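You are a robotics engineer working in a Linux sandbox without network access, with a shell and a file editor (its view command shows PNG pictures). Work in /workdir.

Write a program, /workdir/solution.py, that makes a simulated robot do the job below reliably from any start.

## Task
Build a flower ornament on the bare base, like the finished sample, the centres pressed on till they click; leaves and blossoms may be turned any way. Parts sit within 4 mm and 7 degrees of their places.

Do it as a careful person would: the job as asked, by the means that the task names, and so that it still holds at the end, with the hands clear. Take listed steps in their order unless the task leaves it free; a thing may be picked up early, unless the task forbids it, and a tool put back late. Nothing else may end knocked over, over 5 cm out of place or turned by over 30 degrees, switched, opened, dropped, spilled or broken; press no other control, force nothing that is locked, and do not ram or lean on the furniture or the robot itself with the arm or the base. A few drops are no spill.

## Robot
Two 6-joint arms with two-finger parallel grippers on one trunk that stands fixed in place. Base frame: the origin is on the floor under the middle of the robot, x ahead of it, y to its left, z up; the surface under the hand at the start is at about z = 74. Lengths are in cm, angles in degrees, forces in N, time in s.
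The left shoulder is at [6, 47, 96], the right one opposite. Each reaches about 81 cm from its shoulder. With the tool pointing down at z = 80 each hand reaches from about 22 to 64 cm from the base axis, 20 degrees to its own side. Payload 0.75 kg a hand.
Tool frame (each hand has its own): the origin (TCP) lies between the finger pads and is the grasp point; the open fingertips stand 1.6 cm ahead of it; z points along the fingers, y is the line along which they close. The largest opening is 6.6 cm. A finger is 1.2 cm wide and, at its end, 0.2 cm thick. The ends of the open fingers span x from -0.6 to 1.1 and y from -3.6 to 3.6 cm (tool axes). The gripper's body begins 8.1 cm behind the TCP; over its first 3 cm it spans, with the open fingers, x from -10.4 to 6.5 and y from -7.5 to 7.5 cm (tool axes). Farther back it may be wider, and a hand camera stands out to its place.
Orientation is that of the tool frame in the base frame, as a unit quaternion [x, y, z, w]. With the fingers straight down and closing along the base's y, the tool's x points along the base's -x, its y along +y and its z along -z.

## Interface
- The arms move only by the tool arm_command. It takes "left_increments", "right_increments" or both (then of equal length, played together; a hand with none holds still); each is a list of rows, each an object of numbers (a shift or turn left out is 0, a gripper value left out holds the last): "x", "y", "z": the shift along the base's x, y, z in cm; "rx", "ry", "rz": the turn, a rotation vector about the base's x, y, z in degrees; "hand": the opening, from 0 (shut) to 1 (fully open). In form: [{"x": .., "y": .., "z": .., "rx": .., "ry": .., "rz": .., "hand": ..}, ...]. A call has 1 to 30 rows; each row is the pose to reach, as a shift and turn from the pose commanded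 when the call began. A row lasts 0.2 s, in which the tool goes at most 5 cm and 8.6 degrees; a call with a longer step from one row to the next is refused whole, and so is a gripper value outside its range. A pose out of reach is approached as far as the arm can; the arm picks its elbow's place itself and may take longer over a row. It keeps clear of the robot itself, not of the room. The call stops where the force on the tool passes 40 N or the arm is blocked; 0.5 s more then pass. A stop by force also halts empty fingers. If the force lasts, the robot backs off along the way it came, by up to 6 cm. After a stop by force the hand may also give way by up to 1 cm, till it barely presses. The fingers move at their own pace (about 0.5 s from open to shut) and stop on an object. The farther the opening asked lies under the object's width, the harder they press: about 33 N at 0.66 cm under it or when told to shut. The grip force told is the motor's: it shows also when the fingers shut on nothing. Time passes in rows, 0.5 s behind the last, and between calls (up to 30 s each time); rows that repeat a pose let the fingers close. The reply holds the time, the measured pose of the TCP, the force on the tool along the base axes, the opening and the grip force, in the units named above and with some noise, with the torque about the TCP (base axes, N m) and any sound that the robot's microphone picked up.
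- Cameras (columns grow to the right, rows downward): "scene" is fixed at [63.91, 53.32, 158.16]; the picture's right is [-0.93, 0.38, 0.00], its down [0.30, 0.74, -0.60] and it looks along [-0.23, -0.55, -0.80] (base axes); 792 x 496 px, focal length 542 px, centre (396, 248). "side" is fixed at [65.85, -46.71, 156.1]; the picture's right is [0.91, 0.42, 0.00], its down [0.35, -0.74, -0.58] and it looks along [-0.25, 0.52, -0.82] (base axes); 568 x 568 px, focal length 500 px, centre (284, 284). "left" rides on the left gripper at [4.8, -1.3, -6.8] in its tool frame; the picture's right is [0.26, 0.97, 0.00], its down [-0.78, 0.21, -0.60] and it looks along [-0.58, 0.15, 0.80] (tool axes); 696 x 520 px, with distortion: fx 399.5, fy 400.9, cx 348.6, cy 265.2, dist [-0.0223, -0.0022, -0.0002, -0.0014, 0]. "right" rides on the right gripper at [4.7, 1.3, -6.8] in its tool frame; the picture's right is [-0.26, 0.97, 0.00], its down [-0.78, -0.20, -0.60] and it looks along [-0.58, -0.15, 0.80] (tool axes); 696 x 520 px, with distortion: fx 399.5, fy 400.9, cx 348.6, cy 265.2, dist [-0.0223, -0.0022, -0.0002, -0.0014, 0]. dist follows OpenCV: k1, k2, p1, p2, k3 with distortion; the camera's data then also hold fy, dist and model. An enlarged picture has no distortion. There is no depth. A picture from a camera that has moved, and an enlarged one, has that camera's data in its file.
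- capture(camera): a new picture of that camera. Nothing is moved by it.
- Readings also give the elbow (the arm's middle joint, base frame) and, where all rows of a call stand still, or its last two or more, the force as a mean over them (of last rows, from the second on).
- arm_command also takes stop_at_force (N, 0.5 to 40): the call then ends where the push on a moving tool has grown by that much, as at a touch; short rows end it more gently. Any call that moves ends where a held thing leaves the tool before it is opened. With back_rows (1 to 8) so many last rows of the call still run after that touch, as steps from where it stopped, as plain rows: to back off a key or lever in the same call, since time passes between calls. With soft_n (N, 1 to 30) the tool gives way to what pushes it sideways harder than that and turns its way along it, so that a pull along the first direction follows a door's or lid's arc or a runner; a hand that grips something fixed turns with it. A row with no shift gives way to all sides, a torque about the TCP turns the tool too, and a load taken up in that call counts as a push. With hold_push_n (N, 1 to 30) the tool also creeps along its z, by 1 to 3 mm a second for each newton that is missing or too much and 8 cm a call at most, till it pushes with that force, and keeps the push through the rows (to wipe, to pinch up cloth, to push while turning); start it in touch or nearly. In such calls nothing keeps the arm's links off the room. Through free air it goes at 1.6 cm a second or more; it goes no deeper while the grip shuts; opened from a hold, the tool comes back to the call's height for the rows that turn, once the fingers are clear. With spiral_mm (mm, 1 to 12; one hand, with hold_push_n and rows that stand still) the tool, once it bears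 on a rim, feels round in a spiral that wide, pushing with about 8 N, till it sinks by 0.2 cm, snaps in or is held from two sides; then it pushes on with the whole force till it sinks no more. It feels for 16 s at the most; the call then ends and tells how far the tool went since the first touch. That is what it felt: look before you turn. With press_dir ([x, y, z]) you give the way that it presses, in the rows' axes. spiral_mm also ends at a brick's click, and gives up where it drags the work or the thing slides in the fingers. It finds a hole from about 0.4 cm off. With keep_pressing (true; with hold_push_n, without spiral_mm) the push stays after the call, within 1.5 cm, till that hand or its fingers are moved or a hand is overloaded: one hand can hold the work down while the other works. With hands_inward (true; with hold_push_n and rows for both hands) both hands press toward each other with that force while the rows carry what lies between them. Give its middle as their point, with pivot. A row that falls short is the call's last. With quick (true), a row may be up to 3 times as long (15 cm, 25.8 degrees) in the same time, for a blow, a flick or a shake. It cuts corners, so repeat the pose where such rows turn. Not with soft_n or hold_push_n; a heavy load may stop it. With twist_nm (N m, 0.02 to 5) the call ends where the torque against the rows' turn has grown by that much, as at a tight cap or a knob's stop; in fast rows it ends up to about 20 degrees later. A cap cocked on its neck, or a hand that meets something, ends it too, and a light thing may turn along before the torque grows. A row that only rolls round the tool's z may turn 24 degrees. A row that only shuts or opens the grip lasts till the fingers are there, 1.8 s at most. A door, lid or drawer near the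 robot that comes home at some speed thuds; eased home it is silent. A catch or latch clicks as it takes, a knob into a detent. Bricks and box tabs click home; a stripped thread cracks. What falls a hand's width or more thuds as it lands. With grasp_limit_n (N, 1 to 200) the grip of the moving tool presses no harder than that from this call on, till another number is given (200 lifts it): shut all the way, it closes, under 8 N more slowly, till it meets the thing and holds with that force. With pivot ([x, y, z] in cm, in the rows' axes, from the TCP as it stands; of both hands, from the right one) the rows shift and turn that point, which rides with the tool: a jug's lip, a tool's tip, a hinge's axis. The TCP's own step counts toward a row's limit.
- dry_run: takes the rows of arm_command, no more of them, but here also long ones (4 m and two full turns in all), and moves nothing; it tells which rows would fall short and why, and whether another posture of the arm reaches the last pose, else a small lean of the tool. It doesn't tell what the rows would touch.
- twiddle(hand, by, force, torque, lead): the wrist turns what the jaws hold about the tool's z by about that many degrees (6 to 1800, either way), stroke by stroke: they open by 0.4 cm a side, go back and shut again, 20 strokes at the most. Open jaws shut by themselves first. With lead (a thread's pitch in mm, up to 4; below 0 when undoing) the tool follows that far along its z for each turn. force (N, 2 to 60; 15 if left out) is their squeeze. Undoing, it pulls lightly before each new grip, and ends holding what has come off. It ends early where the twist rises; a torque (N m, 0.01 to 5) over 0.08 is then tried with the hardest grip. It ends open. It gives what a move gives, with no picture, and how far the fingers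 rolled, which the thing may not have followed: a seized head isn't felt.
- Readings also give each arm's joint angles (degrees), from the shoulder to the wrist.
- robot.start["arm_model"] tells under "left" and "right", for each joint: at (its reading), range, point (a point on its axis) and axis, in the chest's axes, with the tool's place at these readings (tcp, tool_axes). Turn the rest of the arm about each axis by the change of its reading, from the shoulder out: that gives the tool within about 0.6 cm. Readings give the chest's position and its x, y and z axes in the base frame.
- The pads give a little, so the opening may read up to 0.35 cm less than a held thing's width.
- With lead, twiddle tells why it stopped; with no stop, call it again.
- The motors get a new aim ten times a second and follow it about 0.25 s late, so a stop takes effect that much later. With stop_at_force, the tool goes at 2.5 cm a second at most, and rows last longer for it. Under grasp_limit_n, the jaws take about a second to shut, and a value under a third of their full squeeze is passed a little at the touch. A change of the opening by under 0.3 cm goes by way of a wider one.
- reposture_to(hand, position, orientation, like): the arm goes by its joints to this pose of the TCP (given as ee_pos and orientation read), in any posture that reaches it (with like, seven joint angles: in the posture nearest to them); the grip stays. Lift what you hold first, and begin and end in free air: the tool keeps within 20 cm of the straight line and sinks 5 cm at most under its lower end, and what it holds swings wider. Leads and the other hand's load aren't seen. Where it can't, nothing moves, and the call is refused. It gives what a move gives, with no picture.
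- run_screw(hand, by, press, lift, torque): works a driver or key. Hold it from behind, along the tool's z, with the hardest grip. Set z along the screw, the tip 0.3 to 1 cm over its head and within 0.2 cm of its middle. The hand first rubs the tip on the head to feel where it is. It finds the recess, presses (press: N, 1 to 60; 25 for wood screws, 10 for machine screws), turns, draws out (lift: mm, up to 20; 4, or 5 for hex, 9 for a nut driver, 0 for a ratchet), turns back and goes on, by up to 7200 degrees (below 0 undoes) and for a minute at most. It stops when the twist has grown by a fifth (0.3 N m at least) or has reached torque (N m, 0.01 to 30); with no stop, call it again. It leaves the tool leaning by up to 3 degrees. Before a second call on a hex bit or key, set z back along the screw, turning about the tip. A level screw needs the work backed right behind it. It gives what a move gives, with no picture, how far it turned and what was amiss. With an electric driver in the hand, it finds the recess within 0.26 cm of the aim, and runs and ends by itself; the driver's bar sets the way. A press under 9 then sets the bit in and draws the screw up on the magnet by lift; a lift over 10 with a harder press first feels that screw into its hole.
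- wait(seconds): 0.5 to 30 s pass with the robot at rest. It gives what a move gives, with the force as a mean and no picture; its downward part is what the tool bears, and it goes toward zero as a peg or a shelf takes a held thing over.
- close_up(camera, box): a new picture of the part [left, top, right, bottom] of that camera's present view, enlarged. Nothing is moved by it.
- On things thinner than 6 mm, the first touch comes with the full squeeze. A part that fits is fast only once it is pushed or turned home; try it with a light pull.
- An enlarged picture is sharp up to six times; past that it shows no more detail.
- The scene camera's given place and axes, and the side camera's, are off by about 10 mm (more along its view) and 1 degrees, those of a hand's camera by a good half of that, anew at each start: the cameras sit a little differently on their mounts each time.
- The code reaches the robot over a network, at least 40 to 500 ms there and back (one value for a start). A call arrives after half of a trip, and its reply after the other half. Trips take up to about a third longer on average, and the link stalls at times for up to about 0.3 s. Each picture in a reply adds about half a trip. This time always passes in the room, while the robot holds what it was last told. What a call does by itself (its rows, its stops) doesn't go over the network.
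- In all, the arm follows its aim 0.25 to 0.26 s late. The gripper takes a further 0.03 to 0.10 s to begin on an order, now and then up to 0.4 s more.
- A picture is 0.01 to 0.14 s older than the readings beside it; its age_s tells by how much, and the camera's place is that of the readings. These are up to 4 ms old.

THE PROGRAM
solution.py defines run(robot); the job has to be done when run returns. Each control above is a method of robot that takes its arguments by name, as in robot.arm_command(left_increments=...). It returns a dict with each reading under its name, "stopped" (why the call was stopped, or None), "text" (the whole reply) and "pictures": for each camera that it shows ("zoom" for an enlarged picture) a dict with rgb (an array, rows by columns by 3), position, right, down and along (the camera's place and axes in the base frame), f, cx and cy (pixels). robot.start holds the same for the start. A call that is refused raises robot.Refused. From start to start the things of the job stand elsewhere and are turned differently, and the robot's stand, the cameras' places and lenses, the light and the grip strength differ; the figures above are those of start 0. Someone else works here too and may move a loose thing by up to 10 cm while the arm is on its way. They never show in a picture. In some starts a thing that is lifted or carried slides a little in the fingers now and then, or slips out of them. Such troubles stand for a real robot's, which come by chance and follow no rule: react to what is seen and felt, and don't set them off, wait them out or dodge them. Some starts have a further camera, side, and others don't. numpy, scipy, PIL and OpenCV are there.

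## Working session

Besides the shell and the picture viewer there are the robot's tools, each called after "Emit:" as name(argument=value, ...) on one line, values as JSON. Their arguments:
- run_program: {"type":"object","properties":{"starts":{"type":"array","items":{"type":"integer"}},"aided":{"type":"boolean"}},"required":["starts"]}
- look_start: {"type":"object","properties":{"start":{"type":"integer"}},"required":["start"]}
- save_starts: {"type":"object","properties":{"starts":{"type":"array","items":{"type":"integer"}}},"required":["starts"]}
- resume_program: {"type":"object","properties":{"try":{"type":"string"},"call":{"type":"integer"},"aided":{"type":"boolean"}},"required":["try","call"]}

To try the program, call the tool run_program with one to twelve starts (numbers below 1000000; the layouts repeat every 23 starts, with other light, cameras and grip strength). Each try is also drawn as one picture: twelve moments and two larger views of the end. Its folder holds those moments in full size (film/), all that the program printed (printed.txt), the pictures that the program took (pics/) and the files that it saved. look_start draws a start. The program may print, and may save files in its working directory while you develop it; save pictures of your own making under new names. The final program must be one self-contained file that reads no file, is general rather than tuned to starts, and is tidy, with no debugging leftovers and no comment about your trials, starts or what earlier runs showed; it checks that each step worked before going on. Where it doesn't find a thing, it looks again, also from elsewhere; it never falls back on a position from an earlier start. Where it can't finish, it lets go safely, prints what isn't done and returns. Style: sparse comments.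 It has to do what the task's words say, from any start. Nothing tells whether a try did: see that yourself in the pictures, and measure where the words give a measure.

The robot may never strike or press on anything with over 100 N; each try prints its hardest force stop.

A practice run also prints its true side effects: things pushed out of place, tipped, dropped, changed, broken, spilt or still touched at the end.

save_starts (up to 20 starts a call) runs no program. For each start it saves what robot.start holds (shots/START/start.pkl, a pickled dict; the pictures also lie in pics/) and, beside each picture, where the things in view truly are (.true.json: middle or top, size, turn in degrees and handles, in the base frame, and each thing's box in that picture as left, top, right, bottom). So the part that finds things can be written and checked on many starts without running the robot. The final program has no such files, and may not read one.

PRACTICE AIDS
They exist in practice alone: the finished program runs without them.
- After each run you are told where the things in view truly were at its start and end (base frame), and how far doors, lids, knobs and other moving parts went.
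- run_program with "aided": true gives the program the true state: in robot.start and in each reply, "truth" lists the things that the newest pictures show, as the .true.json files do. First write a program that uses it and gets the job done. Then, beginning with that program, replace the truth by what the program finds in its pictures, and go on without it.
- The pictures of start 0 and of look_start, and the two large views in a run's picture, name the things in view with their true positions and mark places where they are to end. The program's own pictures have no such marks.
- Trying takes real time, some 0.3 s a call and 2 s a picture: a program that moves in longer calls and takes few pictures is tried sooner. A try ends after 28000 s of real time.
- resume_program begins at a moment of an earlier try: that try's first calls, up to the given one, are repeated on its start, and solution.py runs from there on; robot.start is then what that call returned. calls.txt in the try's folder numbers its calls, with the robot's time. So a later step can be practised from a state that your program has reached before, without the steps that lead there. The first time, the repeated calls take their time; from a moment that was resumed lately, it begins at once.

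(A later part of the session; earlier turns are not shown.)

```bash
cd /workdir && head -c 29000 src/55_bench.py
```

```text
# ---------------------------------------------------------------- what is on the table

SURE = 0.8
KIT = {**{("blossom", colour, None): 1 for _, _, colour in FLOWERS}, **{("heart", colour, None): 1 for _, colour in HEARTS},
       ("leaf", "green", None): len(FLOWERS), ("centre", "yellow", None): len(FLOWERS), **{("stem", "green", n): 1 for n in LENGTHS}}


class Bench:
    """The cameras, the arms, and all that is known of the things on the table."""

    def __init__(self, robot):
        self.robot, self.lenses = robot, robot.start["pictures"]
        self.arms = [Arm(robot, hand) for hand in HANDS]
        self.gain = {name: white_balance(picture) for name, picture in self.lenses.items()}
        self.fixed = {name: Body(camera_pose(p), doubt(1.2, 1.2)) for name, p in self.lenses.items() if name not in HANDS}
        self.lookouts = {arm: lookouts(arm) for arm in self.arms}
        self.base, self.rack, self.stand = None, None, Body(pose([0, 0, 77.3]), shape=STAND)
        self.pegs, self.sample, self.parts, self.slots = [], [], [], {}
        # spots examined in this search; places where a close look found nothing; where parts fell; where one was missed last
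        self.tried, self.misses, self.falls, self.last_seen = [], [], [], None
        self.setbacks = []

    def other(self, arm):
        return self.arms[arm is self.arms[0]]

    def loose(self):
        return [part for part in self.parts if part.parent is None]

    def things(self):
        return [body for body in (self.stand, self.base, self.rack) if body] + self.pegs + self.sample + self.parts

    def setback(self, part, arm, tool):
        """How much it counts against this pose of the tool that like ones have failed on the part."""
        return sum(0.9 * np.exp(-(angle_between(tool[:3, 1], then[:3, 1]) / 18) ** 2) for sort, who, then in self.setbacks
                   if sort == part.sort and who is arm and flat(tool[:3, 3] - then[:3, 3]) < 3.5)

    def look(self, eye, points=None):
        """A view from an arm or from a fixed camera, enlarged on these points."""
        riding = isinstance(eye, Arm)
        name = eye.hand if riding else eye
        lens = self.lenses[name]
        size = np.array(lens["rgb"].shape[1::-1])
        low, width = np.zeros(2), size
        if points is not None:
            local = apply(inverse(eye.T @ eye.mount if riding else self.fixed[eye].T), points)
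            uv = [lens["cx"], lens["cy"]] + lens["f"] * local[:, :2] / np.maximum(local[:, 2:], 1)
            uv = np.clip(uv, 0, size)
            width = np.clip((np.ptp(uv, axis=0) / size).max(), 1 / 6, 1) * size
            low = np.clip((uv.min(0) + uv.max(0) - width) / 2, 0, size - width)
        picture = self.robot.close_up(camera=name, box=[int(v) for v in (*low, *(low + width))])["pictures"]["zoom"]
        blockers = self.blockers()
        return View(picture, Body(eye.mount, None, eye.frame) if riding else self.fixed[eye], self.gain[name], blockers)

    def blockers(self):
        arms = [body for arm in self.arms for body in arm.bodies()]
        return arms + [Twin(body) if any(body is arm.held for arm in self.arms) else body for body in self.things()]

    # moving

    def room(self, arm, opening=None, without=(), alone=False, other_also_at=(), finished=False):
        other, bodies = self.other(arm), self.things() + (ornament(self.base.T)[1:] if finished else [])
        bodies = [body for body in bodies if body is not arm.held and body not in without]
        balls = np.zeros((0, 4)) if alone else np.vstack([arm_balls(other, q, 1.0) for q in (other.joints, *other_also_at)])
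        load = None if arm.held is None or arm.held in without else arm.held.shape.balls.copy()
        if load is not None:
            load[:, :3] = apply(arm.held.local, load[:, :3])
        return Room(arm, bodies, balls, arm.opening if opening is None else opening, load)

    def go(self, arm, joints, opening=None, rest=0):
        """Follows a free way to a posture, and a new one from wherever the arm falls short; tells whether it got there."""
        for _ in range(3):
            way = self.room(arm, max(arm.opening, opening or 0)).route(arm.joints, joints)
            if way is None:
                break
            with contextlib.suppress(FellShort):
                arm.follow([q for via in way for q in (via, via)] + [joints], opening, rest)
                return True
        return False

    def travel(self, arm, joints, opening=None):
        """Takes an arm to a posture, clear of all things; the other arm makes way if it has to."""
        self.make_way(arm, [joints])
        if not self.go(arm, joints, opening, rest=2):
            self.park(self.other(arm))
            if not self.go(arm, joints, opening, rest=2):
                raise Failed(f"there is no free way for the {arm.hand} arm")

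    def make_way(self, arm, postures):
        """Parks the other arm if it stands near one of these postures."""
        other = self.other(arm)
        mine, others = np.vstack([arm_balls(arm, q, 0) for q in postures]), arm_balls(other, other.joints, 0)
        if (np.linalg.norm(mine[:, None, :3] - others[:, :3], axis=2) - mine[:, 3:] - others[:, 3]).min() < 2.5:
            self.park(other)

    def park(self, arm):
        home = rest_posture(arm)
        if np.abs(arm.joints - home).max() > 0.15 and not self.go(arm, home):
            raise Failed(f"there is no free way back for the {arm.hand} arm")

    # finding the base, and learning the arms' errors from it

    def fit_slab(self, eye, guess):
        """A slab of the base's size, fitted to an enlarged view."""
        view = self.look(eye, apply(guess, BASE.cloud * [1.3, 1.8, 1]))
        view.camera, view.blockers = Body(view.camera.T), []
        slab = Body(guess, doubt((2, 2, 0.05 if self.base else 1), (0.2, 0.2, 6) if self.base else (1.2, 1.2, 6)), None, BASE, "clay")
        scan(view, slab, 3, range(-9, 10, 3))
        fit([(view, slab)], (1, 0.6, 0.4, 0.25, 0.15))
        return view, slab

    def find_base(self, views):
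        """Tells the bare base from the sample by its flowers, and its front from its back by its holes."""
        about, slabs = pose(R=yawed(180)), []
        for eye, wide in views:
            for guess in slab_guesses(wide):
                view, slab = self.fit_slab(eye, guess)
                flowers, T = max(((bloom(wide, T), T) for T in (slab.T, slab.T @ about)), key=lambda pair: pair[0])
                if flowers < 0.3:
                    slab.local = slab.prior = max(slab.T, slab.T @ about, key=lambda T: hole_darkness(view, T))
                    fit([(view, slab)], (0.25, 0.15, 0.1))
                    T = slab.T
                share, length = agreement(view, slab)
                slabs.append((share * min(length, 80), flowers, on_table(T)))
                log("slab", eye if isinstance(eye, str) else eye.hand, T[:3, 3], heading(T[:3, 0]), share, length, flowers)  #D
        slabs.sort(key=lambda slab: -slab[0])
        sample = next((T for score, flowers, T in slabs if flowers >= 0.3 and score > 12), None)
        if sample is not None:
            self.sample = ornament(sample)
        bare = [T for score, flowers, T in slabs if flowers < 0.3 and score > 32
                and (sample is None or flat(T[:3, 3] - sample[:3, 3]) > 9)]
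        return bare[0] if bare else None

    def check_base(self):
        """Finds the base again if it no longer is where it was."""
        found = []
        for name in self.fixed:
            near = [T for T in slab_guesses(self.look(name)) if flat(T[:3, 3] - self.base.T[:3, 3]) < 13]
            for T in near:
                view, slab = self.fit_slab(name, T if T[:3, 0] @ self.base.T[:3, 0] > 0 else T @ pose(R=yawed(180)))
                found.append((np.prod(agreement(view, slab)) - np.prod(agreement(view, self.base)), on_table(slab.T)))
        log("check base", [(gain, difference(self.base.T, T)) for gain, T in found])  #D
        for gain, T in sorted(found, key=lambda pair: -pair[0])[:1]:
            if gain > 20 and np.abs(apply(T, BASE.cloud) - apply(self.base.T, BASE.cloud)).max() > 0.6:
                self.set_base(T)

    def set_base(self, T):
        if self.base is None:
            self.base = Body(T, None, None, BASE, "clay")
            self.pegs = [Body(pose([*peg, BASE_TOP]), None, self.base, PEG, "wood") for peg, _ in HEARTS]
        self.base.local, self.base.prior = T.copy(), T.copy()

    def register(self, view, covariance, radius):
        """Fits the view's camera to the base; tells whether the base was well seen."""
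        camera, view.camera = view.camera, Body(view.camera.T, covariance)
        base = Body(self.base.T, None, None, BASE, "clay")
        blockers, view.blockers = view.blockers, [b for b in view.blockers if b is not self.base]
        if camera.parent:
            view.blockers = [Body(inverse(camera.local), None, view.camera, b.shape) for b in blockers if b.parent is camera.parent]
        scan(view, base, radius)
        fit([(view, base)], (1.2, 0.8, 0.5, 0.3, 0.15, 0.08, 0.05))
        share, length = agreement(view, base)
        log("  register", share, length)  #D
        view.blockers = blockers
        if share < 0.6 or length < 25:
            view.camera = camera
        return view.camera is not camera

    def calibrate(self):
        """Shows the base to each hand camera from many postures; gives those views."""
        calibration, views = Calibration(self.arms, self.base.T), []
        for arm in self.arms:
            pictures, good = [], 0
            for joints in base_lookouts(self.lookouts[arm], self.base.T):
                self.travel(arm, joints)
                view = self.look(arm)
                pictures.append(view.picture)
                views.append((view, arm, arm.read, arm.q))
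                if self.register(view, doubt(2, 4), 6 if good < 3 else 2.5):
                    calibration.add_view(arm, view.camera)
                    good += 1
                view.cache.clear()
                if len(pictures) % 4 == 0:
                    share, camera = fit_fingers(arm, pictures, arm.opening)
                    log("  fingers", share)  #D
                    if share > 0.5:
                        calibration.add_fingers(arm, camera)
                if good:
                    calibration.solve()
                    self.set_base(calibration.base)
                if good >= 7 and len(pictures) % 4 == 0 and arm in calibration.fingers:
                    break
            log("fix", np.degrees(arm.fix[:10]), arm.fix[10:13], np.degrees(arm.fix[13:]))  #D
            self.park(arm)
            if good < 4:
                raise Failed(f"the {arm.hand} camera did not make out the base")
        for view, arm, read, q in views:
            frame = Body(arm.true(read, q))
            view.camera, view.blockers = Body(arm.mount, None, frame), [Body(np.eye(4), None, frame, gripper(arm.opening))]
        return [view for view, *_ in views]

    # finding the loose parts

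    def floor(self, place):
        """The height of what a part would lie on at a place; None on the sample."""
        if self.sample and covers(self.sample[0], place, 0.5):
            return None
        return TABLE + BASE_TOP * any(covers(block, place) for block in (self.base, self.rack) if block)

    def has_fallen(self, sort, place):
        return any(what == sort and (sort[0] == "stem" or flat(where - place) < 30) for what, where in self.falls)

    def rivals(self, sort, place):
        """The known parts that a find at a place would have to be instead of."""
        return [p for p in self.loose() if flat(p.middle - place) < 1.6 + 0.5 * p.shape.radius
                and (p.sort == sort or not (p.length or self.has_fallen(sort, place)))]

    def lacking(self, least=SURE):
        """The sorts of the kit that are not all known as surely as this."""
        known = [p.sort for p in self.parts if p.score > least or p.parent]
        return [sort for sort, count in KIT.items() if count > known.count(sort)]

    def plain(self, view):
        """The view with its camera held fast, and only the arms and the tall things in its way."""
        view = copy.copy(view)
        view.camera = Body(view.camera.T)
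        low = [p for p in self.loose() if not p.length or p.fallen]
        view.blockers = [b for b in view.blockers if b.shape.balls.size == 0] + [b for b in self.things() if b not in low]
        return view

    def poses_at(self, view, sort, spot):
        """How a part that shows at a spot may lie: flat on the table or, after a fall, anyhow and on the base or the rack too."""
        kind, _, length = sort
        shape, fallen, uv = SHAPES[length or kind], self.has_fallen(sort, spot[:3, 3]), view.project(spot[:3, 3] + 0.7 * UP)[0]
        poses = []
        for R, level in itertools.product(attitudes(kind), (TABLE, TABLE + BASE_TOP)) if fallen else [(np.eye(3), TABLE)]:
            R = spot[:3, :3] @ R
            middle = view.on_plane(uv, apply(resting(shape, level * UP, R), shape.middle)[2])
            if self.floor(middle) == level and not hidden(view, None, middle[None])[0]:
                poses.append(resting(shape, np.r_[middle[:2], level], R))
        return poses

    def examine(self, view, sort, poses):
        part = recognise(view, sort, poses)
        part.score *= 0.75 ** sum(what == sort and flat(where - part.middle) < 1 for what, where in self.misses)
        part.fallen = self.has_fallen(sort, part.middle)
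        return part

    def detect(self, view):
        """Adds the lacking parts that a view shows lying."""
        view = self.plain(view)
        for sort in self.lacking():
            for spot in spots_of(view, *sort) if sort[0] != "stem" or sort in dict(self.falls) else ():
                place = spot[:3, 3]
                px = view.f / view.project(place)[1]
                tried = sum(what == sort and flat(where - place) < 1.5 and px < 1.4 * then for what, where, then in self.tried)
                poses = self.poses_at(view, sort, spot) if tried < 3 and all(p.score <= SURE for p in self.rivals(sort, place)) else []
                if poses:
                    self.tried.append((sort, place, px))
                    part = self.examine(view, sort, poses)
                    near = self.rivals(sort, part.middle)
                    if part.score > max([0.5] + [p.score for p in near]):
                        self.parts = [p for p in self.parts if p not in near] + [part]
        view.cache.clear()

    def confirm(self):
        """Takes a closer look at the doubtful parts, and drops those that are more than the kit has."""
        for part in [p for p in self.loose() if not p.length and p.score <= SURE and p.sort in self.lacking()]:
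            place, scores = part.middle, []
            for eye in self.fixed:
                if part.score <= SURE and not hidden(View(self.lenses[eye], self.fixed[eye], 1, self.blockers()), part, place[None])[0]:
                    view = self.plain(self.look(eye, place + corners(-4 * np.ones(3), 4 * np.ones(3))))
                    closer = self.examine(view, part.sort, [part.T])
                    show("confirm", view, [closer])  #D
                    scores.append(closer.score)
                    part.score = max(scores)
        for sort, count in KIT.items():
            ranked = sorted((p for p in self.parts if p.sort == sort), key=lambda p: -p.score - bool(p.parent))
            self.parts = [p for p in self.parts if p not in ranked[count:] and (p.score > 0.4 or p.parent)]

    def detect_stems(self, views):
        """Adds the stems that the views show standing, in the rack or in the base."""
        lengths = [n for n in LENGTHS if not any(p.length == n and p.parent for p in self.parts)]
        found = []
        for spot in stem_spots(views):
            if self.floor(spot) is None or any(p.length and p.parent and flat(p.T[:3, 3] - spot) < 2.5 for p in self.parts):
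                continue
            best = [copy.copy(view) for view in views_round(views, spot)]
            for view in best:
                view.camera = Body(view.camera.T, doubt(0.1, 0.1))
                view.blockers = [Body(pose(spot), shape=SOCKET), self.base] + [b for b in view.blockers if b.shape.balls.size == 0]
            for length in lengths if best else ():
                stem = Part("stem", "green", length, pose(spot + FOOT * UP))
                fit([(view, stem) for view in best], (0.5, 0.3, 0.2, 0.1))
                stem.score = sum(mean_agreement(best, stem, around)[0] for around in (None, apply(stem.T, length * UP))) / 2
                log("  stem", spot, length, stem.T[:2, 3], stem.score, len(best))  #D
                found += [stem] * (stem.score > 0.45)
            for view in best:
                view.cache.clear()
        stems, known = [], [p for p in self.loose() if p.length]
        for stem in sorted(found, key=lambda s: -s.score) + known:
            if not any(p.length == stem.length or flat(p.middle - stem.middle) < 2.5 for p in stems):
                stems.append(stem)
        self.parts = [p for p in self.parts if p not in known] + stems
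        self.place_rack([p for p in stems if p in found and not covers(self.base, p.middle)])

    def find_stems(self, views):
        """Where these views leave a stem in doubt, the hands look at it from more sides."""
        self.detect_stems(views)
        doubtful = [p.T[:3, 3] for p in self.loose() if p.length and not p.fallen and p.score < SURE]
        if doubtful:
            place, options = np.mean(doubtful, 0), []
            for arm in self.arms:
                room = self.room(arm, alone=True)
                for joints, camera in self.lookouts[arm]:
                    seen, far = in_sight(camera, place + corners(np.array([-3, -3, 2]), np.array([3, 3, 15])))
                    if seen.all() and room.clearance(joints) > 3:
                        options.append((1 / far.mean(), heading(place - camera[:3, 3]), (arm, joints)))
            for arm, joints in varied(options, 4):
                self.travel(arm, joints)
                views = views + [self.look(arm)]
            self.detect_stems(views)

    def place_rack(self, stems):
        """The rack is known by the stems that stand in it."""
        places = np.reshape([p.T[:3, 3] for p in stems], (-1, 3))
        shifts = [apply(inverse(self.rack.T), p.T[:3, 3]) - self.slots[p.length] for p in stems if p.length in self.slots]
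        if len(stems) > max(1, len(self.slots)) or len(stems) == len(LENGTHS):
            along = heading(places[0] - max(places, key=lambda p: flat(p - places[0])))
            self.rack = Body(on_table(pose(places.mean(0), yawed(along))), shape=RACK)
            self.slots = {p.length: apply(inverse(self.rack.T), p.T[:3, 3]) for p in stems}
        elif len(shifts) > 1 and np.ptp(shifts, axis=0).max() < 2:
            self.rack.local = on_table(self.rack.T @ pose(np.mean(shifts, 0)))

    def tiles(self, near):
        """Enlarged views that together cover the table, as far as the fixed cameras see it."""
        for x, y in sorted(itertools.product((32, 61), (-28, 0, 28)), key=lambda tile: flat(tile - near[:2])):
            for name in self.fixed:
                yield self.look(name, np.array([(x + i * 18, y + j * 17.5, TABLE) for i in (-1, 1) for j in (-1, 1)]))

    def sweep(self, near):
        """Views of the hand cameras that cover the table twice over, beginning around a place."""
        spots = table_grid(2.5, 72).reshape(-1, 3) + UP
        spots = spots[np.abs(spots[:, 1]) < 44]
        worth = 0.15 + np.exp(-(np.linalg.norm(spots - near, axis=1) / 14) ** 2)
        options = [(arm, joints, *in_sight(camera, spots)) for arm in self.arms for joints, camera in self.lookouts[arm]]
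        for _ in range(16):
            gains = [worth @ (seen * ramp(far, 55, 32)) for _, _, seen, far in options]
            arm, joints, seen, far = options.pop(int(np.argmax(gains)))
            if self.room(arm, alone=True).clearance(joints) > 3:
                self.travel(arm, joints)
                view = self.look(arm)
                worth[seen & (far < 45) & ~hidden(view, None, spots)] *= 0.2
                yield view

    def search(self, near, found):
        """Looks over the table, with the fixed cameras and then from the hands, till what is wanted is found."""
        self.tried = []
        for arm in self.arms:
            self.park(arm)
        if any(kind == "stem" for kind, _, _ in self.lacking(0)):
            views = [self.look(name) for name in self.fixed] + list(itertools.islice(self.sweep(near), 6))
            self.find_stems(views)
            for view in views:
                self.detect(view)
        for view in () if found() else itertools.chain(self.tiles(near), self.sweep(near)):
            self.detect(view)
            if found():
                break
        for arm in self.arms:
            self.park(arm)
        self.confirm()

    def complete(self):
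        return not self.lacking(0) and all(kind == "stem" for kind, _, _ in self.lacking(0.7))

    def survey(self):
        for arm in self.arms:
            self.park(arm)
        self.base, self.parts, self.tried = None, [], []
        wide = [(name, self.look(name)) for name in self.fixed]
        T = self.find_base(wide)
        for arm in self.arms * 2:
            if T is None:
                self.travel(arm, base_lookouts(self.lookouts[arm], pose([50, 0, TABLE]))[1 + len(wide)])
                wide.append((arm, self.look(arm)))
                T = self.find_base(wide[-1:])
                self.park(arm)
        if T is None:
            raise Failed("the bare base was not found")
        self.set_base(T)
        views = self.calibrate()
        for name in self.fixed:
            view = self.look(name, apply(self.base.T, BASE.cloud * [1.4, 2, 1]))
            if self.register(view, doubt(1.2, 1.2), 5):
                self.fixed[name].local = view.camera.T
        self.find_stems(views + [view for eye, view in wide if eye in self.fixed])
        for view in views:
            self.detect(view)
        for arm in self.arms:
            self.park(arm)
        self.confirm()
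        if not self.complete():
            self.search(self.base.T[:3, 3], self.complete)


def ornament(T):
    """The bodies of a finished ornament at this pose."""
    bodies = [Body(T, shape=BASE)] + [Body(T @ pose([*peg, BASE_TOP]), shape=SHAPES["heart"]) for peg, _ in HEARTS]
    for hole, length, _ in FLOWERS:
        bodies.append(Body(T @ pose([*hole, FOOT]), shape=SHAPES[length]))
        bodies += [Body(T @ pose([*hole, FOOT + length - down]), shape=SHAPES[kind])
                   for kind, down in (("blossom", COLLAR), ("blossom", SHOULDER), ("centre", SHOULDER - BLOSSOM_HEIGHT))]
    return bodies


def lookouts(arm):
    """Postures high over the table, each with its camera's pose."""
    found = []
    for far, side, height, tilt, turned in itertools.product(range(26, 70, 8), range(-10, 101, 12), (97, 104),
                                                             (-20, 0, 20, 40), (-35, 0, 35)):
        azimuth = arm.kin.side * side
        place = arm.kin.shoulder * [1, 1, 0] + far * toward(azimuth) + height * UP
        if place[0] < 18 or place[0] > 60 or abs(place[1]) > 45:
            continue
        T = pose(place, tool_axes(azimuth + turned, tilt))
        joints = arm.kin.solve(T)
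        if ease(arm.kin, joints) > -1.2:
            found.append((joints, T @ arm.mount))
    return found


def in_sight(camera, points):
    """Which points a hand camera shows, clear of its own hand, and how far off they are."""
    local = apply(inverse(camera), points)
    x, y = (local[..., k] / np.maximum(local[..., 2], 0.1) for k in (0, 1))
    return (np.abs(x) < 0.82) & (y > -0.6) & (y < 0.1), np.linalg.norm(local, axis=-1)


def base_lookouts(postures, base):
    """Postures that show the base and differ as much as they can, in batches of four that are quick to visit."""
    points, pool = apply(base, BASE.cloud), []
    for joints, camera in postures:
        seen, far = in_sight(camera, points)
        if seen.mean() > 0.7 and far.mean() < 46:
            pool.append(joints)
    chosen = [min(pool, key=lambda q: np.abs(q - np.mean(pool, 0)).sum())]
    while len(chosen) < 12:
        chosen.append(max(pool, key=lambda q: min(np.linalg.norm((q - c) * [2, 2, 2, 1, 1, 0.5]) for c in chosen)))
    tour = chosen[:1]
    for batch in (chosen[1:8], chosen[8:]):
        while batch:
            tour.append(batch.pop(int(np.argmin([np.abs(q - tour[-1]).max() for q in batch]))))
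    return tour
```

```bash
cd /workdir && tail -c +29001 src/55_bench.py; cat src/80_job.py; cat devtail.py dev.py
```

```text
# ---------------------------------------------------------------- the job

class Job:
    def __init__(self, bench):
        self.bench, self.seats = bench, seats_on(bench.base)

    def move(self, part, way):
        if isinstance(way, Drag):
            log("MOVE drag", part, part.T[:3, 3], way.merit, way.arm.hand, *way[2:])  #D
            drag(self.bench, part, way)
            return
        log("MOVE", part, part.T[:3, 3], way.merit, way.arm.hand, way.hold, way.tilt, "to", way.to if way.to in self.seats else way.to.T[:3, 3])  #D
        take(self.bench, way.arm, part, way.hold, way.tilt)
        way.to.firm = put(self.bench, way.arm, way.to)
        part.handy = True
        if way.to in self.seats:
            part.seat, way.to.part = way.to, part

    def clear_the_way(self):
        """Brings nearer the parts that the flowers would shut off."""
        for part in self.bench.loose():
            seat = next((seat for seat in self.seats if seat.part is None and seat.takes(part)), None)
            for _ in range(5 if seat and not part.length and not part.handy else 0):
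                planner = Planner(self.bench, part, seat)
                part.handy = part.handy or (not part.awry and best_merit(planner.takings(finished=True)) > -2.5)
                ways = [] if part.handy else planner.ways(to_seat=False)
                if not ways:
                    break
                self.move(part, ways[0])

    def candidates(self, seat):
        """The parts that could go on a seat; the table is searched if none is known, or if a part has just gone missing."""
        bench = self.bench
        if bench.last_seen is not None or not any(seat.takes(part) for part in bench.parts):
            near, bench.last_seen = bench.last_seen, None
            bench.search(bench.base.T[:3, 3] if near is None else near, bench.complete)
        return [part for part in bench.parts if seat.takes(part)]

    def fill(self, seat):
        """One go toward filling a seat; tells whether there was anything to try."""
        parts = self.candidates(seat)
        if seat.length:
            self.clear_the_way()
        options = [(way, part) for part in parts for way in Planner(self.bench, part, seat).ways()[:1]]
        if options:
            way, part = max(options, key=lambda option: option[0].merit + 3 * option[1].fallen)
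            self.move(part, way)
        else: log("NO WAY", seat, [p.T[:3, 3] for p in parts])  #D
        return bool(options)

    def order(self):
        """Hearts first, then any stem that needs an empty hole to change hands in, then the flowers from short to tall."""
        def rank(seat):
            planners = [Planner(self.bench, part, seat) for part in self.bench.parts if seat.length and seat.takes(part)]
            return 0 if seat.kind == "heart" else 1 if any(not planner.direct(planner.takings()) for planner in planners) else 2

        return sorted(self.seats, key=rank)

    def recover(self):
        """After a failure: frees the hands, and makes sure of the base if a part could not be put on."""
        bench = self.bench
        for arm in [arm for arm in bench.arms if arm.held]:
            arm.rest()
            arm.bodies()
            if arm.holding:
                put_down(bench, arm)
                bench.park(arm)
                bench.check_base()
            else:
                forget(bench, arm.held, "has slipped out")

    def build(self):
        for seat in self.order() * 3:
            for _ in range(6):
                if seat.part or (seat.after and not seat.after.part):
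                    break
                try:
                    self.recover()
                    if not self.fill(seat):
                        break
                except (Failed, ValueError, self.bench.robot.Refused) as error:
                    log("FAILED", error if isinstance(error, Failed) else traceback.format_exc())  #D
                    print(f"Trying again: {error}.")


def attempt(robot, step, *arguments):
    """Gives a step three goes; tells whether it went through."""
    for _ in range(3):
        try:
            step(*arguments)
            return True
        except (Failed, ValueError, robot.Refused) as error:
            log("FAILED", error if isinstance(error, Failed) else traceback.format_exc())  #D
            print(f"A step failed: {error}.")
    return False


def run(robot):
    bench, left = Bench(robot), ["the whole ornament"]
    if attempt(robot, bench.survey):
        for p in bench.parts: log("part", p, p.T[:2, 3], heading(p.T[:3, 0]), p.score)  #D
        job = Job(bench)
        attempt(robot, job.build)
        attempt(robot, job.recover)
        left = [str(seat) for seat in job.seats if not seat.firm]
    for arm in bench.arms:
        attempt(robot, bench.park, arm)
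    print("Not done: " + ", ".join(left) + "." if left else "The ornament is finished.")


# ---- development only
import pickle, time, traceback
np.set_printoptions(precision=2, suppress=True, linewidth=200)
_LOG = None
_STATE = dict(calls=0, time=0.0, pic=0)
def log(*a):
    global _LOG
    if _LOG is None: _LOG = open('log.txt', 'w')
    print('[%d %.0f]' % (_STATE['calls'], _STATE['time']), *[('%.2f' % x if isinstance(x, (float, np.floating)) else x) for x in a], file=_LOG, flush=True)
def draw(view, bodies, scale=1):
    im = np.clip(view.picture['rgb'] * view.gain * 255, 0, 255).astype(np.uint8)[..., ::-1].copy()
    if scale != 1: im = cv2.resize(im, None, fx=scale, fy=scale, interpolation=cv2.INTER_CUBIC)
    for b in bodies:
        P, uv, n, h = outline(view, b, 5.0)
        for u, k in zip(uv, h): cv2.circle(im, tuple(np.round(((u + .5) * scale - .5) * 16).astype(int).tolist()), 13, (0, 255, 255) if k else (255, 255, 0), -1, cv2.LINE_AA, 4)
    return im
def show(tag, view, bodies):
    import os
    os.makedirs('dbg', exist_ok=True)
    _STATE['pic'] += 1
    cv2.imwrite('dbg/%04d_%03d_%s.jpg' % (_STATE['calls'], _STATE['pic'], tag), draw(view, bodies), [1, 88])
class Recorder:
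    def __init__(self, robot):
        self._r, self.start, self.Refused = robot, robot.start, robot.Refused
        self._f = open('rec.pkl', 'wb'); pickle.dump(robot.start, self._f)
    def __getattr__(self, name):
        def call(**kw):
            r = getattr(self._r, name)(**kw)
            _STATE['calls'] += 1; _STATE['time'] = r.get('time', _STATE['time']); _STATE['last'] = r
            if r.get('truth'): _STATE['truth'] = r['truth']
            slim = dict(r, pictures={k: dict(p, rgb=None) for k, p in r.get('pictures', {}).items()})
            pickle.dump((name, kw, slim), self._f); self._f.flush()
            return r
        return call
_run = run
def run(robot):
    t = time.process_time()
    try: _run(Recorder(robot))
    except Exception: log(traceback.format_exc()); print(traceback.format_exc()[-600:])
    log('cpu', time.process_time() - t)
import glob,json,pickle,sys,os
exec(''.join(open(f).read() for f in sorted(glob.glob('/workdir/src/*.py'))))
if 'run' not in globals(): run=None
exec(open('/workdir/devtail.py').read())
_LOG=sys.stdout
from mont import mont
def truth(s):
    T={}
    for k in (s%23,s%23+23):
      for f in glob.glob(f'/workdir/shots/{k}/pics/*.true.json'):
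        for t in json.load(open(f))['things']: T[(t['name'],tuple(t['centre']))]=t
    return list(T.values())
def tbase(s):
    t=[t for t in truth(s) if 'base' in t['name']][0]; return pose(t['centre'][:2]+[74],yawed(t['yaw']))
def u8(im): return np.clip(im*255,0,255).astype(np.uint8)[...,::-1].copy()
def records(d):
    f=open(d+'/rec.pkl','rb'); S=pickle.load(f); L=[]
    while True:
        try: L.append(pickle.load(f))
        except Exception: return S,L
class Replay:
    """Gives back the recorded replies of a run, in order; skips pictures that are not asked for."""
    class Refused(Exception): pass
    def __init__(self,d):
        self.d=d; self.start,self.L=records(d); self.i=0
        F=sorted(glob.glob(d+'/pics/*_zoom.png'),key=lambda f:int(os.path.basename(f).split('_')[0]))
        self.files=dict(zip([i for i,l in enumerate(self.L) if l[0]=='close_up'],F))
    def reply(self,i):
        r=self.L[i][2]; _STATE['calls']=i+1; _STATE['time']=r.get('time',_STATE['time'])
        if r.get('truth'): _STATE['truth']=r['truth']
        return dict(r,pictures={c:dict(p,rgb=cv2.imread(self.files[i])[...,::-1].copy()) for c,p in r['pictures'].items()})
    def __getattr__(self,name):
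        def call(**kw):
            while self.L[self.i][0]!=name or self.L[self.i][1].get('camera')!=kw.get('camera'):
                assert self.L[self.i][0]=='close_up',(self.i,self.L[self.i][0],name)
                self.i+=1
            self.i+=1
            return self.reply(self.i-1)
        return call
class Mock:
    class Refused(Exception): pass
    def __init__(self,s): self.start=pickle.load(open(f'/workdir/shots/{s}/start.pkl','rb'))
def plot(series,w=620,h=400,title=''):
    im=np.full((h,w,3),255,np.uint8); Y=np.concatenate([np.ravel(s) for s in series]); lo,hi=Y.min()-1e-6,Y.max()+1e-6; cols=[(0,0,0),(0,0,220),(0,160,0),(220,0,0),(0,180,220),(200,0,200),(180,180,0),(120,120,120)]
    st=10**np.floor(np.log10((hi-lo)/2))
    for g in np.arange(np.ceil(lo/st)*st,hi,st):
        y=int(h-10-(g-lo)/(hi-lo)*(h-30)); cv2.line(im,(0,y),(w,y),(225,225,225)); cv2.putText(im,'%g'%round(g,4),(2,y),0,.35,(0,0,0))
    for s,c in zip(series,cols):
        p=np.column_stack([np.linspace(30,w-5,len(s)),h-10-(np.array(s)-lo)/(hi-lo)*(h-30)]).astype(np.int32); cv2.polylines(im,[p],False,c,1,cv2.LINE_AA)
        for u in p: cv2.circle(im,tuple(u.tolist()),2,c,-1)
    cv2.putText(im,title,(60,14),0,.5,(0,0,0)); return im
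def quiet():
    global _LOG,show
    _LOG=open('/dev/null','w'); show=lambda *a:None
class Stop(BaseException): pass
def upto(d,n):
    """Replays a run of the same code up to a call; gives the bench and the job."""
    R=Replay('runs/'+d); reply=R.reply
    def limited(i):
        if i>=n: raise Stop
        return reply(i)
    R.reply=limited
    global _LOG,show
    keep=_LOG,show; quiet()
    b=Bench(R); j=None
    try: b.survey(); j=Job(b); j.build()
    except Stop: pass
    _LOG,show=keep
    return b,j
def why(room,q,working=False):
    tool=room.arm.kin.forward(q); local=apply(inverse(tool),room.balls[:,:3]); out=np.maximum(np.abs(local-room.middle)-room.half,0)
    g=np.sqrt((out*out).sum(2))-room.balls[:,3]-room.pad[:,None]; i,k=np.unravel_index(np.argmin(g),g.shape)
    fl=room.over(apply(tool,room.corners)).reshape(-1,8).min(1)-room.pad
    return 'clear %.2f box %d gap %.2f ball %s floor box %d %.2f'%(room.clearance(q,working),i,g.min(),room.balls[k].round(1),8+np.argmin(fl[8:]),fl[8:].min())
```

```bash
cd /workdir && head -c 29500 src/70_handling.py
```

```text
# ---------------------------------------------------------------- taking a part

def forget(bench, part, why, fell=True):
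    """Strikes out a part that is not where it was taken to be, and gives the failure to raise."""
    bench.last_seen = part.middle * [1, 1, 0] + TABLE * UP
    bench.parts.remove(part)
    if fell or part.length:
        bench.falls.append((part.sort, bench.last_seen))
    for arm in bench.arms:
        arm.held = None if arm.held is part else arm.held
    return Failed(f"{part} {why}")


def locate(bench, arm, part, radius, earlier=()):
    """Fits a part that is not held to a new picture of the hand camera."""
    view, before = bench.look(arm), part.middle
    if radius:
        scan(view, part, radius, all_turns(part))
    matches = fit([(view, part)], (0.5, 0.3, 0.2, 0.12, 0.08, 0.05), earlier)
    (share, length), strain = agreement(view, part), np.linalg.norm(difference(arm.anchor.prior, arm.anchor.T)[:3])
    log("  locate", part.kind, part.T[:3, 3], heading(part.T[:3, 0]), share, length, likelihood(view, part), "lean", angle_between(part.T[:3, 2], UP), "anchor", difference(arm.anchor.prior, arm.anchor.T)[:3])  #D
    show("locate", view, [part])  #D
    if radius and part.kind == "centre":
        share = likelihood(view, part)
    if share < (0.55 if radius else 0.35) or length < 2 * part.shape.radius ** 0.5 or strain > 0.95:
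        arm.anchor = None
        bench.misses.append((part.sort, before))
        raise forget(bench, part, "is not where it was taken to be", fell=False)
    view.cache.clear()
    return matches


def unsettle(part, play):
    """Lets the next fit move a held part in the fingers by about so many cm."""
    part.assume(part.local, doubt(play, (15 * play, 15 * play, 40 * play), apply(inverse(part.local), PAD)))


def check_hold(bench, arm):
    """Measures how the held part sits in the fingers, seeking it farther and farther from where it sat."""
    part, before = arm.held, arm.held.local
    if not arm.holding:
        raise forget(bench, part, "is not in the fingers")
    view, found = bench.look(arm), []
    for play, radius in ((0.1, 0), (0.1, 0.75), (0.25, 0.75), (0.6, 1.8)):
        part.local = before
        unsettle(part, play)
        if radius:
            scan(view, part, radius, np.arange(-60, 61, 10) * (1 if part.kind == "leaf" else 0.4) if PERIOD[part.kind] else (0,))
        fit([(view, part)], (1.5 * play, play, 0.15, 0.08, 0.05))
        share = agreement(view, part)[0]
        found.append((share - 0.15 * play - 0.05 * (radius > 0), part.local))
        if share > 0.87:
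            break
    share, part.local = max(found, key=lambda pair: pair[0])
    log("  hold", arm.opening, difference(before, part.local) * [1, 1, 1, 57, 57, 57], np.array([f[0] for f in found]))  #D
    show("hold", view, [part])  #D
    if share < 0.35:
        part.local = before
        raise Failed(f"{part} does not sit in the fingers as it should")


def seize(arm, part, inside):
    """Lowers the open fingers round a part and shuts them; inside is the tool's pose in the part's frame."""
    goal, opening = inverse(arm.bias) @ part.T @ inside, arm.opening
    arm.settle(shifted(goal, 1.6 * UP), PAD, 0.3, 1.0, tries=2)
    arm.slide(goal, step=0.4)
    leaning = inside[2, 2] > -0.8 and not part.length
    arm.settle(goal, PAD, 0.15 if leaning else 0.25, 0.11 if leaning else 0.15, tries=2 + 3 * leaning)
    log("  at part", apply(goal, PAD) - apply(arm.T, PAD))  #D
    if part.kind == "leaf":  # its pointed shape shoots out of a hard grip that is askew
        arm.grip(0, 4)
        if not (2.1 < arm.opening < 2.6 or arm.opening > 5.5):
            log("  askew", arm.opening)  #D
            arm.grip(opening)
            arm.slide(shifted(arm.T, 3 * UP))
            raise Failed(f"{part} did not come to rest between the fingers")
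    arm.grip(0, 18 if part.kind == "leaf" else 200)
    local = inverse(arm.bias @ arm.T) @ part.T
    arm.held, arm.width, part.parent, part.fallen = part, arm.opening, arm.frame, False
    part.local = shifted(local, [0, inverse(inside)[1, 3] - local[1, 3], 0])
    arm.bodies()


def approach(bench, arm, part, inside, opening):
    """Brings the fingers over a part, and finds it exactly; till it is struck out, this counts as a setback."""
    planned, room = part.T @ inside, bench.room(arm, opening, [part], alone=True)
    lookout = lookout_over(room, planned)
    bench.setbacks.append((part.sort, arm, planned))
    if lookout is None:
        raise Failed(f"there is no free way to {part}")
    bench.make_way(arm, [lookout, arm.kin.solve(planned)])
    bench.travel(arm, lookout, opening)
    part.unsure(0.8)
    matches = locate(bench, arm, part, 2.5)
    change, joints = difference(planned, part.T @ inside), arm.kin.solve(part.T @ inside)
    if (np.linalg.norm(change * [1, 1, 1, 4, 4, 4]) > 1.8 or ease(arm.kin, joints, 8) < NEVER
            or room.clearance(joints, working=True) < -0.3):
        bench.setbacks.pop()
        raise Failed(f"{part} lies otherwise than planned")
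    arm.slide(shifted(inverse(arm.bias) @ part.T @ inside, 2.2 * UP), rest=2)
    locate(bench, arm, part, 0, matches)


def take(bench, arm, part, hold, tilt):
    inside, width = grasp(part, hold, tilt)
    approach(bench, arm, part, inside, opening_for(width))
    room = bench.room(arm, opening_for(width), [part], alone=True)
    lower = [grasp(part, hold, tilt, high)[0] for high in (0, 0.5) if tilt > 33]
    seize(arm, part, next((T for T in lower if merit(room, part.T @ T) > -4), inside))
    arm.slide(shifted(arm.T, (4.6 if part.length else 2.5) * UP), step=0.6)
    check_hold(bench, arm)
    bench.setbacks.pop()


def drag(bench, part, way):
    """Sets a corner of the shut fingertips in the part's hole and draws it along the table."""
    arm, inside, tip = way.arm, hook(part, way.along, way.tilt), FINGER_ENDS[0]
    approach(bench, arm, part, inside, opening_for(0))
    arm.grip(0)
    goal = shifted(inverse(arm.bias) @ part.T @ inside, -0.15 * UP)
    arm.settle(shifted(goal, 1.1 * UP), tip, 0.15, 0.3)
    arm.slide(goal, step=0.3)
    log("  hooked", apply(goal, tip) - apply(arm.T, tip), arm.force)  #D
    arm.slide(shifted(goal, way.shift), step=0.4)
    log("  dragged", apply(goal, tip) + way.shift - apply(arm.T, tip), arm.force)  #D
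    arm.slide(shifted(arm.T, 3 * UP), step=0.6)
    part.local = intended = shifted(part.local, way.shift)
    part.unsure(0.8)
    locate(bench, arm, part, 4)
    if flat(part.T[:3, 3] - intended[:3, 3]) < flat(way.shift) / 2:
        bench.setbacks.pop()


# ---------------------------------------------------------------- lining a part up with its seat

def loosen(bodies):
    """Lets the next fit find anew how these parts lean on the base or on each other."""
    for body in bodies:
        if isinstance(body, Part):
            body.assume(body.local, doubt(0.04, (1.5, 1.5, 3)))


class Sighting:
    """Views of a held part and of its seat, fitted together."""

    def __init__(self, bench, arm, seat):
        self.bench, self.arm, self.seat, self.part = bench, arm, seat, arm.held
        self.matches, self.lines, self.eyes, self.stands = [], [], [], []
        self.fixed = {name: Body(camera.T, doubt(0.3, 0.05)) for name, camera in bench.fixed.items()}
        self.targets = own_bodies(bench, seat) + [bench.base] * (seat.on is bench.base)
        unsettle(self.part, 0.1)
        loosen(self.targets)

    @property
    def mouth(self):
        return apply(self.seat.T, self.seat.travel * UP)

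    def frame(self):
        own = apply(self.part.T, self.part.shape.cloud)
        return np.vstack([own, self.mouth + corners(np.array([-3.5, -3.5, -5.5]), np.array([3.5, 3.5, 1]))])

    def promise(self, camera, blockers):
        """From 0 to 1, how much a camera at this pose would show of the part and the seat where they meet."""
        view = View(dict(rgb=np.zeros((300, 400, 0)), f=260, cx=200, cy=150), Body(camera), np.ones(3), blockers)
        view.camera.local = camera @ pose(R=swing(UP, apply(inverse(camera), self.mouth)))
        view.f = 12 * np.linalg.norm(camera[:3, 3] - self.mouth)
        lengths = []
        for bodies, around in (([self.part], self.part.T[:3, 3]), (self.targets, self.mouth)):
            points = np.vstack([outline(view, body, 3.0)[0] for body in bodies])
            lengths.append(0.25 * np.sum(np.linalg.norm(points - around, axis=1) < 3.4))
        return min(1.0, min(lengths) / 5)

    def look(self, eye):
        """Adds a view to the fit, if it shows both the part and the seat as they should be."""
        view = self.bench.look(eye, None if eye is self.arm else self.frame())
        view.camera = self.fixed.get(eye, view.camera)
        held = Twin(self.part)
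        movable = {b.origin: b.local for body in [held, view.camera] + self.targets for b in body.chain()}
        slack = (0.8, 0.5, 0.32, 0.2, 0.12, 0.08, 0.05)[eye in self.eyes:]
        matches = fit([(view, body) for body in [held] + self.targets], slack, self.matches)
        shares, lengths = np.transpose([agreement(view, body) for body in self.targets])
        part_seen, seat_seen = agreement(view, held)[0] > 0.45, shares @ lengths > max(2.5, 0.55 * lengths.sum())
        lower_end = np.prod(agreement(view, held, held.T[:3, 3]))
        show("sight", view, [held] + self.targets)  #D
        rep = (np.array(agreement(view, held)), lower_end, shares, lengths)  #D
        view.cache.clear()
        if part_seen and seat_seen:
            self.matches += matches
        else:
            for body, local in movable.items():
                body.local = local
        if part_seen and seat_seen and lower_end > 1.5:
            self.lines.append(unit(self.mouth - view.camera.T[:3, 3]))
            self.eyes += [eye] * (eye not in self.eyes)
        log("  sight", getattr(eye, "hand", eye), *rep, part_seen and seat_seen, "off", self.offset(), "hand", difference(self.part.prior, self.part.local) * [1, 1, 1, 57, 57, 57], "lean", np.degrees(self.seat.T[:2, 2]))  #D
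        return part_seen and seat_seen

    @staticmethod
    def vagueness(lines):
        """How ill these lines of sight fix a level offset: 1 for two at right angles, more for worse."""
        lines = [line for i, line in enumerate(lines) if all(angle_between(line, other) > 8 for other in lines[:i])]
        grip = sum((np.eye(3) - np.outer(line, line) for line in lines), 0.01 * np.eye(3))
        return np.linalg.eigvalsh(np.linalg.inv(grip)[:2, :2])[-1]

    def watcher_posture(self):
        """Where the other hand's camera adds most to what has been seen."""
        bench, mouth, found = self.bench, self.mouth, []
        watcher = bench.other(self.arm)
        lowered = self.arm.kin.solve(shifted(self.arm.T, self.seat.T[:3, 3] - self.part.T[:3, 3]), self.arm.joints)
        room = bench.room(watcher, other_also_at=[q for q in [lowered] if q is not None])
        postures = [watcher.joints]
        for side, rise, far in itertools.product(range(-60, 61, 15), (14, 26, 38, 50), (22, 30, 40)):
            azimuth = radial(watcher, mouth) + side
            place = mouth + far * (np.sin(np.radians(rise)) * UP - np.cos(np.radians(rise)) * toward(azimuth))
            R = tool_axes(azimuth - 0.3 * side, 66 - rise)
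            postures.append(watcher.kin.solve(pose(place - R @ watcher.mount[:3, 3], R)))
        for joints in postures:
            comfort = ease(watcher.kin, joints, 0)
            if comfort > NEVER:
                camera = watcher.kin.forward(joints) @ watcher.mount
                seen, far = in_sight(camera, np.array([mouth, self.part.T[:3, 3]]))
                line = unit(mouth - camera[:3, 3])
                new = all(angle_between(line, mouth - stand) > 10 for stand in self.stands)
                if new and seen.all() and camera[2, 3] > TABLE + 12 and room.clearance(joints) > 2.5:
                    gain = np.log(self.vagueness(self.lines + [line])) if self.lines else 0.0
                    found.append((0.5 * comfort - gain - far[0] / 60 - 0.4 * np.abs(joints - watcher.joints).max(), joints, camera))
        blockers = [b for b in bench.blockers() if b.parent is not watcher.frame and b.shape is not LINK]
        found = sorted(found, key=lambda way: -way[0])[:25]
        found = [(value + 2.5 * self.promise(camera, blockers), joints) for value, joints, camera in found]
        for _, joints in sorted(found, key=lambda way: -way[0])[:4]:
            if room.plain_route(watcher.joints, joints) is not None:
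                return joints

    def gather(self):
        """Looks till the part's offset from its seat is known in both level directions."""
        bench, watcher = self.bench, self.bench.other(self.arm)
        self.look(self.arm)
        for name, camera in self.fixed.items():
            if self.promise(camera.T, bench.blockers()) > 0.7:
                self.look(name)
        for _ in range(3):
            joints = self.watcher_posture() if self.vagueness(self.lines) > 2.5 else None
            if joints is None:
                break
            if np.abs(joints - watcher.joints).max() > 0.01:
                bench.travel(watcher, joints)
            self.stands.append((watcher.T @ watcher.mount)[:3, 3])
            self.look(watcher)
        if not self.lines:
            raise Failed(f"{self.part} could not be seen against its seat")

    def again(self):
        """Looks once more from the same places, for the part may have shifted in the fingers; tells whether it was seen."""
        self.matches = [m for m in self.matches if m["body"].origin is not self.part]
        unsettle(self.part, 0.12)
        return any([self.look(eye) for eye in self.eyes])

    def offset(self):
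        """Where the part is now, in the seat's frame."""
        self.arm.bodies()
        return apply(inverse(self.seat.T), self.part.T[:3, 3])


# ---------------------------------------------------------------- putting a part on

class Insertion(Sighting):
    """Brings a held part down on its seat at a given turn, learning how far from its aim the arm lands."""

    def __init__(self, bench, arm, seat, yaw):
        super().__init__(bench, arm, seat)
        self.yaw, self.trim, self.gain = yaw, np.zeros(3), 0.85

    def goal(self, height):
        """The tool's pose, by the readings, that holds the part in line with its seat and so far over it."""
        return inverse(self.arm.bias) @ self.seat.T @ pose(height * UP, yawed(self.yaw)) @ inverse(self.part.local)

    def dip(self, top, bottom, rise=True, aside=np.zeros(3)):
        """Gives the height over the seat that the part comes down to."""
        goal, end = shifted(self.goal(bottom), aside), self.part.local[:3, 3]
        self.arm.descend(shifted(goal, self.trim), top - bottom, rise)
        if not self.arm.holding:
            raise Failed(f"{self.part} has slipped out")
        if bottom > self.seat.rim:
            miss = apply(goal, end) - apply(self.arm.T, end)
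            if miss[2] < -1.1:
                raise Failed(f"something holds {self.part} up")
            self.trim, self.gain = np.clip(self.trim + self.gain * miss, -0.7, 0.7), 0.55
        log("  dip", bottom - self.seat.rim, self.offset() - self.seat.rim * UP, "trim", self.trim, self.arm.force)  #D
        return self.offset()[2]

    def enter(self):
        """Dips the part, more and more to the sides, till it goes in over the rim; it hovers to be looked at before each dip."""
        rim, inward = self.seat.rim, radial(self.arm, self.mouth) + 180
        stiff = self.seat.host is self.bench.base  # a stem on the base's rim, or a heart on its peg, does not slip in by itself
        self.dip(self.seat.travel + 1.55, self.seat.travel + 0.65)
        for attempt in range(7):
            if not self.again():
                return False
            self.dip(rim + 1.25 if attempt else self.seat.travel + 1.25, rim + 0.5)
            aside = 0.025 * attempt * (attempt > 1) * toward(137 * attempt) + 0.1 * stiff * toward(inward)
            if self.dip(rim + 0.8, rim - 0.5, aside=aside) > rim - 0.28 and stiff:
                self.arm.stir(inward)
                log("  stir", self.offset() - rim * UP, self.arm.force)  #D
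            if self.offset()[2] < rim - 0.28:
                return True
            self.dip(rim + 1.4, rim + 0.6)
        return False

    def lower(self):
        """Slides the part down in short goes, so that it is not forced where it sticks; gives the height that is left."""
        height = self.offset()[2]
        for _ in range(6):
            before, height = height, self.dip(height, max(-0.25, height - 1.2), rise=False)
            if height < 0.15 or height > before - 0.1:
                break
        return height

    def straighten(self):
        """Brings the stem under the held part upright."""
        stem = self.seat.host
        if stem is not self.bench.base:
            stem.local = stem.seat.local @ pose(R=yawed(heading(stem.local[:3, 0])))
            way = (self.seat.T[:3, 3] - apply(self.seat.T, self.offset())) * [1, 1, 0]
            self.arm.settle(shifted(self.arm.T, way), self.part.local[:3, 3], 0.25, 0.4, tries=2)
            log("  straighten", way)  #D

    def run(self):
        """Tells whether the part is on its seat or, having slipped out over it, may be."""
        self.arm.heard = ""
        try:
            self.gather()
            if not self.enter() or self.lower() > self.seat.rim - 0.4:
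                return False
            if self.seat.kind == "centre":
                self.arm.press((7, 11))
            self.straighten()
            return True
        except Failed as error:
            log("FAILED in insertion", error)  #D
            print(f"Trying again: {error}.")
            self.arm.rest()
            return not self.arm.holding


def release(arm, host, local, lift):
    """Opens the fingers and draws them up; the part stays at this pose on its host."""
    part = arm.held
    arm.grip(opening_for(max(arm.opening, arm.width) + 0.1))
    arm.held, part.parent, part.local, part.score = None, host, local, 1.0
    arm.slide(shifted(arm.T, lift * UP), step=0.6)


def inspect(bench, eyes, part, seat, least):
    """How far over its seat a part sits that has been let go; least is how well it has to show there."""
    bodies, seated, views = list(dict.fromkeys([part] + own_bodies(bench, seat))), part.local, []
    frame = apply(seat.T, corners(np.array([-4, -4, -5]), np.array([4, 4, 2 + (part.length or 0)])))
    for some in (eyes, [name for name in bench.fixed if name not in eyes]):
        part.local = seated
        loosen(bodies)
        part.assume(seated, doubt((0.05, 0.05, 0.3), (2, 2, 6)))
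        views += [bench.look(eye, frame) for eye in some]
        for view in views:
            view.camera = view.camera if view.camera.parent else Body(view.camera.T, doubt(0.3, 0.05))
        pairs = list(itertools.product(views, bodies + [bench.base] * (seat.on is bench.base)))
        fit(pairs, (0.5, 0.3, 0.2, 0.12, 0.08, 0.05))
        (share, length), height = mean_agreement(views, part), difference(seated, part.local)[2]
        log("  inspect", share, length, height, "lean", np.degrees(part.T[:2, 2]), np.degrees(seat.T[:2, 2]), np.ravel([agreement(view, part) for view in views]))  #D
        if share > 0.6 and length > 3 and height < 0.25:
            break
    for view in views: show("inspect", view, bodies)  #D
    if share < least and length > 3:
        raise forget(bench, part, "did not stay on its seat")
    return height


def push_home(arm, centre):
    """Presses on the top of a centre with shut fingertips."""
    arm.grip(0)
    R = arm.T[:3, :3]
    tip = FINGER_ENDS[np.argmin(FINGER_ENDS @ R[2])]
    goal = pose(apply(inverse(arm.bias) @ centre.T, 2 * centre.shape.middle) - R @ tip, R)
    arm.settle(shifted(goal, 0.7 * UP), tip, 0.12, 0.3)
    log("  push", apply(goal, tip) - apply(arm.T, tip))  #D
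    arm.slide(shifted(goal, -0.1 * UP), step=0.3)
    arm.press((5, 9, 14, 20))
    arm.slide(shifted(arm.T, 2 * UP), step=0.6)


def hover(bench, arm, seat):
    """Carries the held part over a seat; gives the turn at which it is to go on."""
    part = arm.held
    room = bench.room(arm, opening_for(arm.opening), [part] + own_bodies(bench, seat), alone=True)
    value, yaw = placement(room, inverse(part.local), seat)
    if value < NEVER:
        raise Failed(f"{part} can't be put on as it is held")
    seated = seat.T @ pose(R=yawed(yaw)) @ inverse(part.local)
    above = arm.kin.solve(shifted(seated, (seat.travel + 1.6) * UP))
    bench.make_way(arm, [above, arm.kin.solve(seated)])
    bench.travel(arm, above)
    check_hold(bench, arm)
    return yaw


def put(bench, arm, seat):
    """Puts the held part on a seat and lets go; tells whether it is fast there."""
    part = arm.held
    for _ in range(4):
        yaw = hover(bench, arm, seat)
        if seat.on is None:
            arm.descend(seat.T @ pose(-0.2 * UP, yawed(yaw)) @ inverse(part.local), 1.8, rise=False)
            arm.bodies()
            release(arm, None, on_table(part.T), 2.5)
            return False
        insertion = Insertion(bench, arm, seat, yaw)
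        if insertion.run():
            slipped, inside, eyes = not arm.holding, inverse(part.local), list(dict.fromkeys([arm] + insertion.eyes[-1:]))
            release(arm, seat.host, seat.local @ pose(R=yawed(yaw)), seat.travel + 2)
            height = inspect(bench, eyes, part, seat, 0.5 if slipped else 0.3)
            for _ in range(3):
                if seat.kind == "centre" and not arm.clicked:
                    push_home(arm, part)
                    height = inspect(bench, eyes, part, seat, 0.3)
            if seat.kind == "centre" or height < 0.35:
                part.local = shifted(part.local, -height * UP)
                return seat.kind != "centre" or arm.clicked
            seize(arm, part, inside)
        arm.slide(insertion.goal(seat.travel + 1.6), step=0.6)
        if not insertion.lines:
            for each in (bench.other(arm), arm):
                bench.park(each)
            bench.check_base()
    raise Failed(f"{part} did not go on")


def put_down(bench, arm):
    """Lays the held part on a free spot of the table, as flat as the hand allows, and leaves it to be found anew."""
    part, options = arm.held, []
    room = bench.room(arm, opening_for(arm.opening), [part], alone=True)
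    others = room.balls[:, :3] * [1, 1, 0] + TABLE * UP
    for spot, side, tilt in itertools.product(free_spots(bench, part, 12), range(-75, 76, 25), range(-40, 56, 6)):
        T = resting(part.shape, spot, tool_axes(radial(arm, spot) + side, tilt) @ part.local[:3, :3])
        tool, half = T @ inverse(part.local), (part.length or 1) / 2 * toward(heading(T[:3, 2]))
        value = min(merit(room, shifted(tool, up * UP)) for up in (0.2, 2.5))
        if value > NEVER:
            gap = segment_distance(others, spot - half, spot + half).min()
            options.append((value - 8 * apply(T, part.shape.middle)[2] - 40 * ramp(gap, 4, 0) ** 2, tool))
    if not options:
        raise Failed(f"there is no place to put {part} down")
    tool = max(options, key=lambda option: option[0])[1]
    bench.travel(arm, arm.kin.solve(shifted(tool, 2.5 * UP)))
    arm.descend(tool, 2.5, rise=False)
    arm.bodies()
    release(arm, None, part.T, 3)
    forget(bench, part, "was put down")
```

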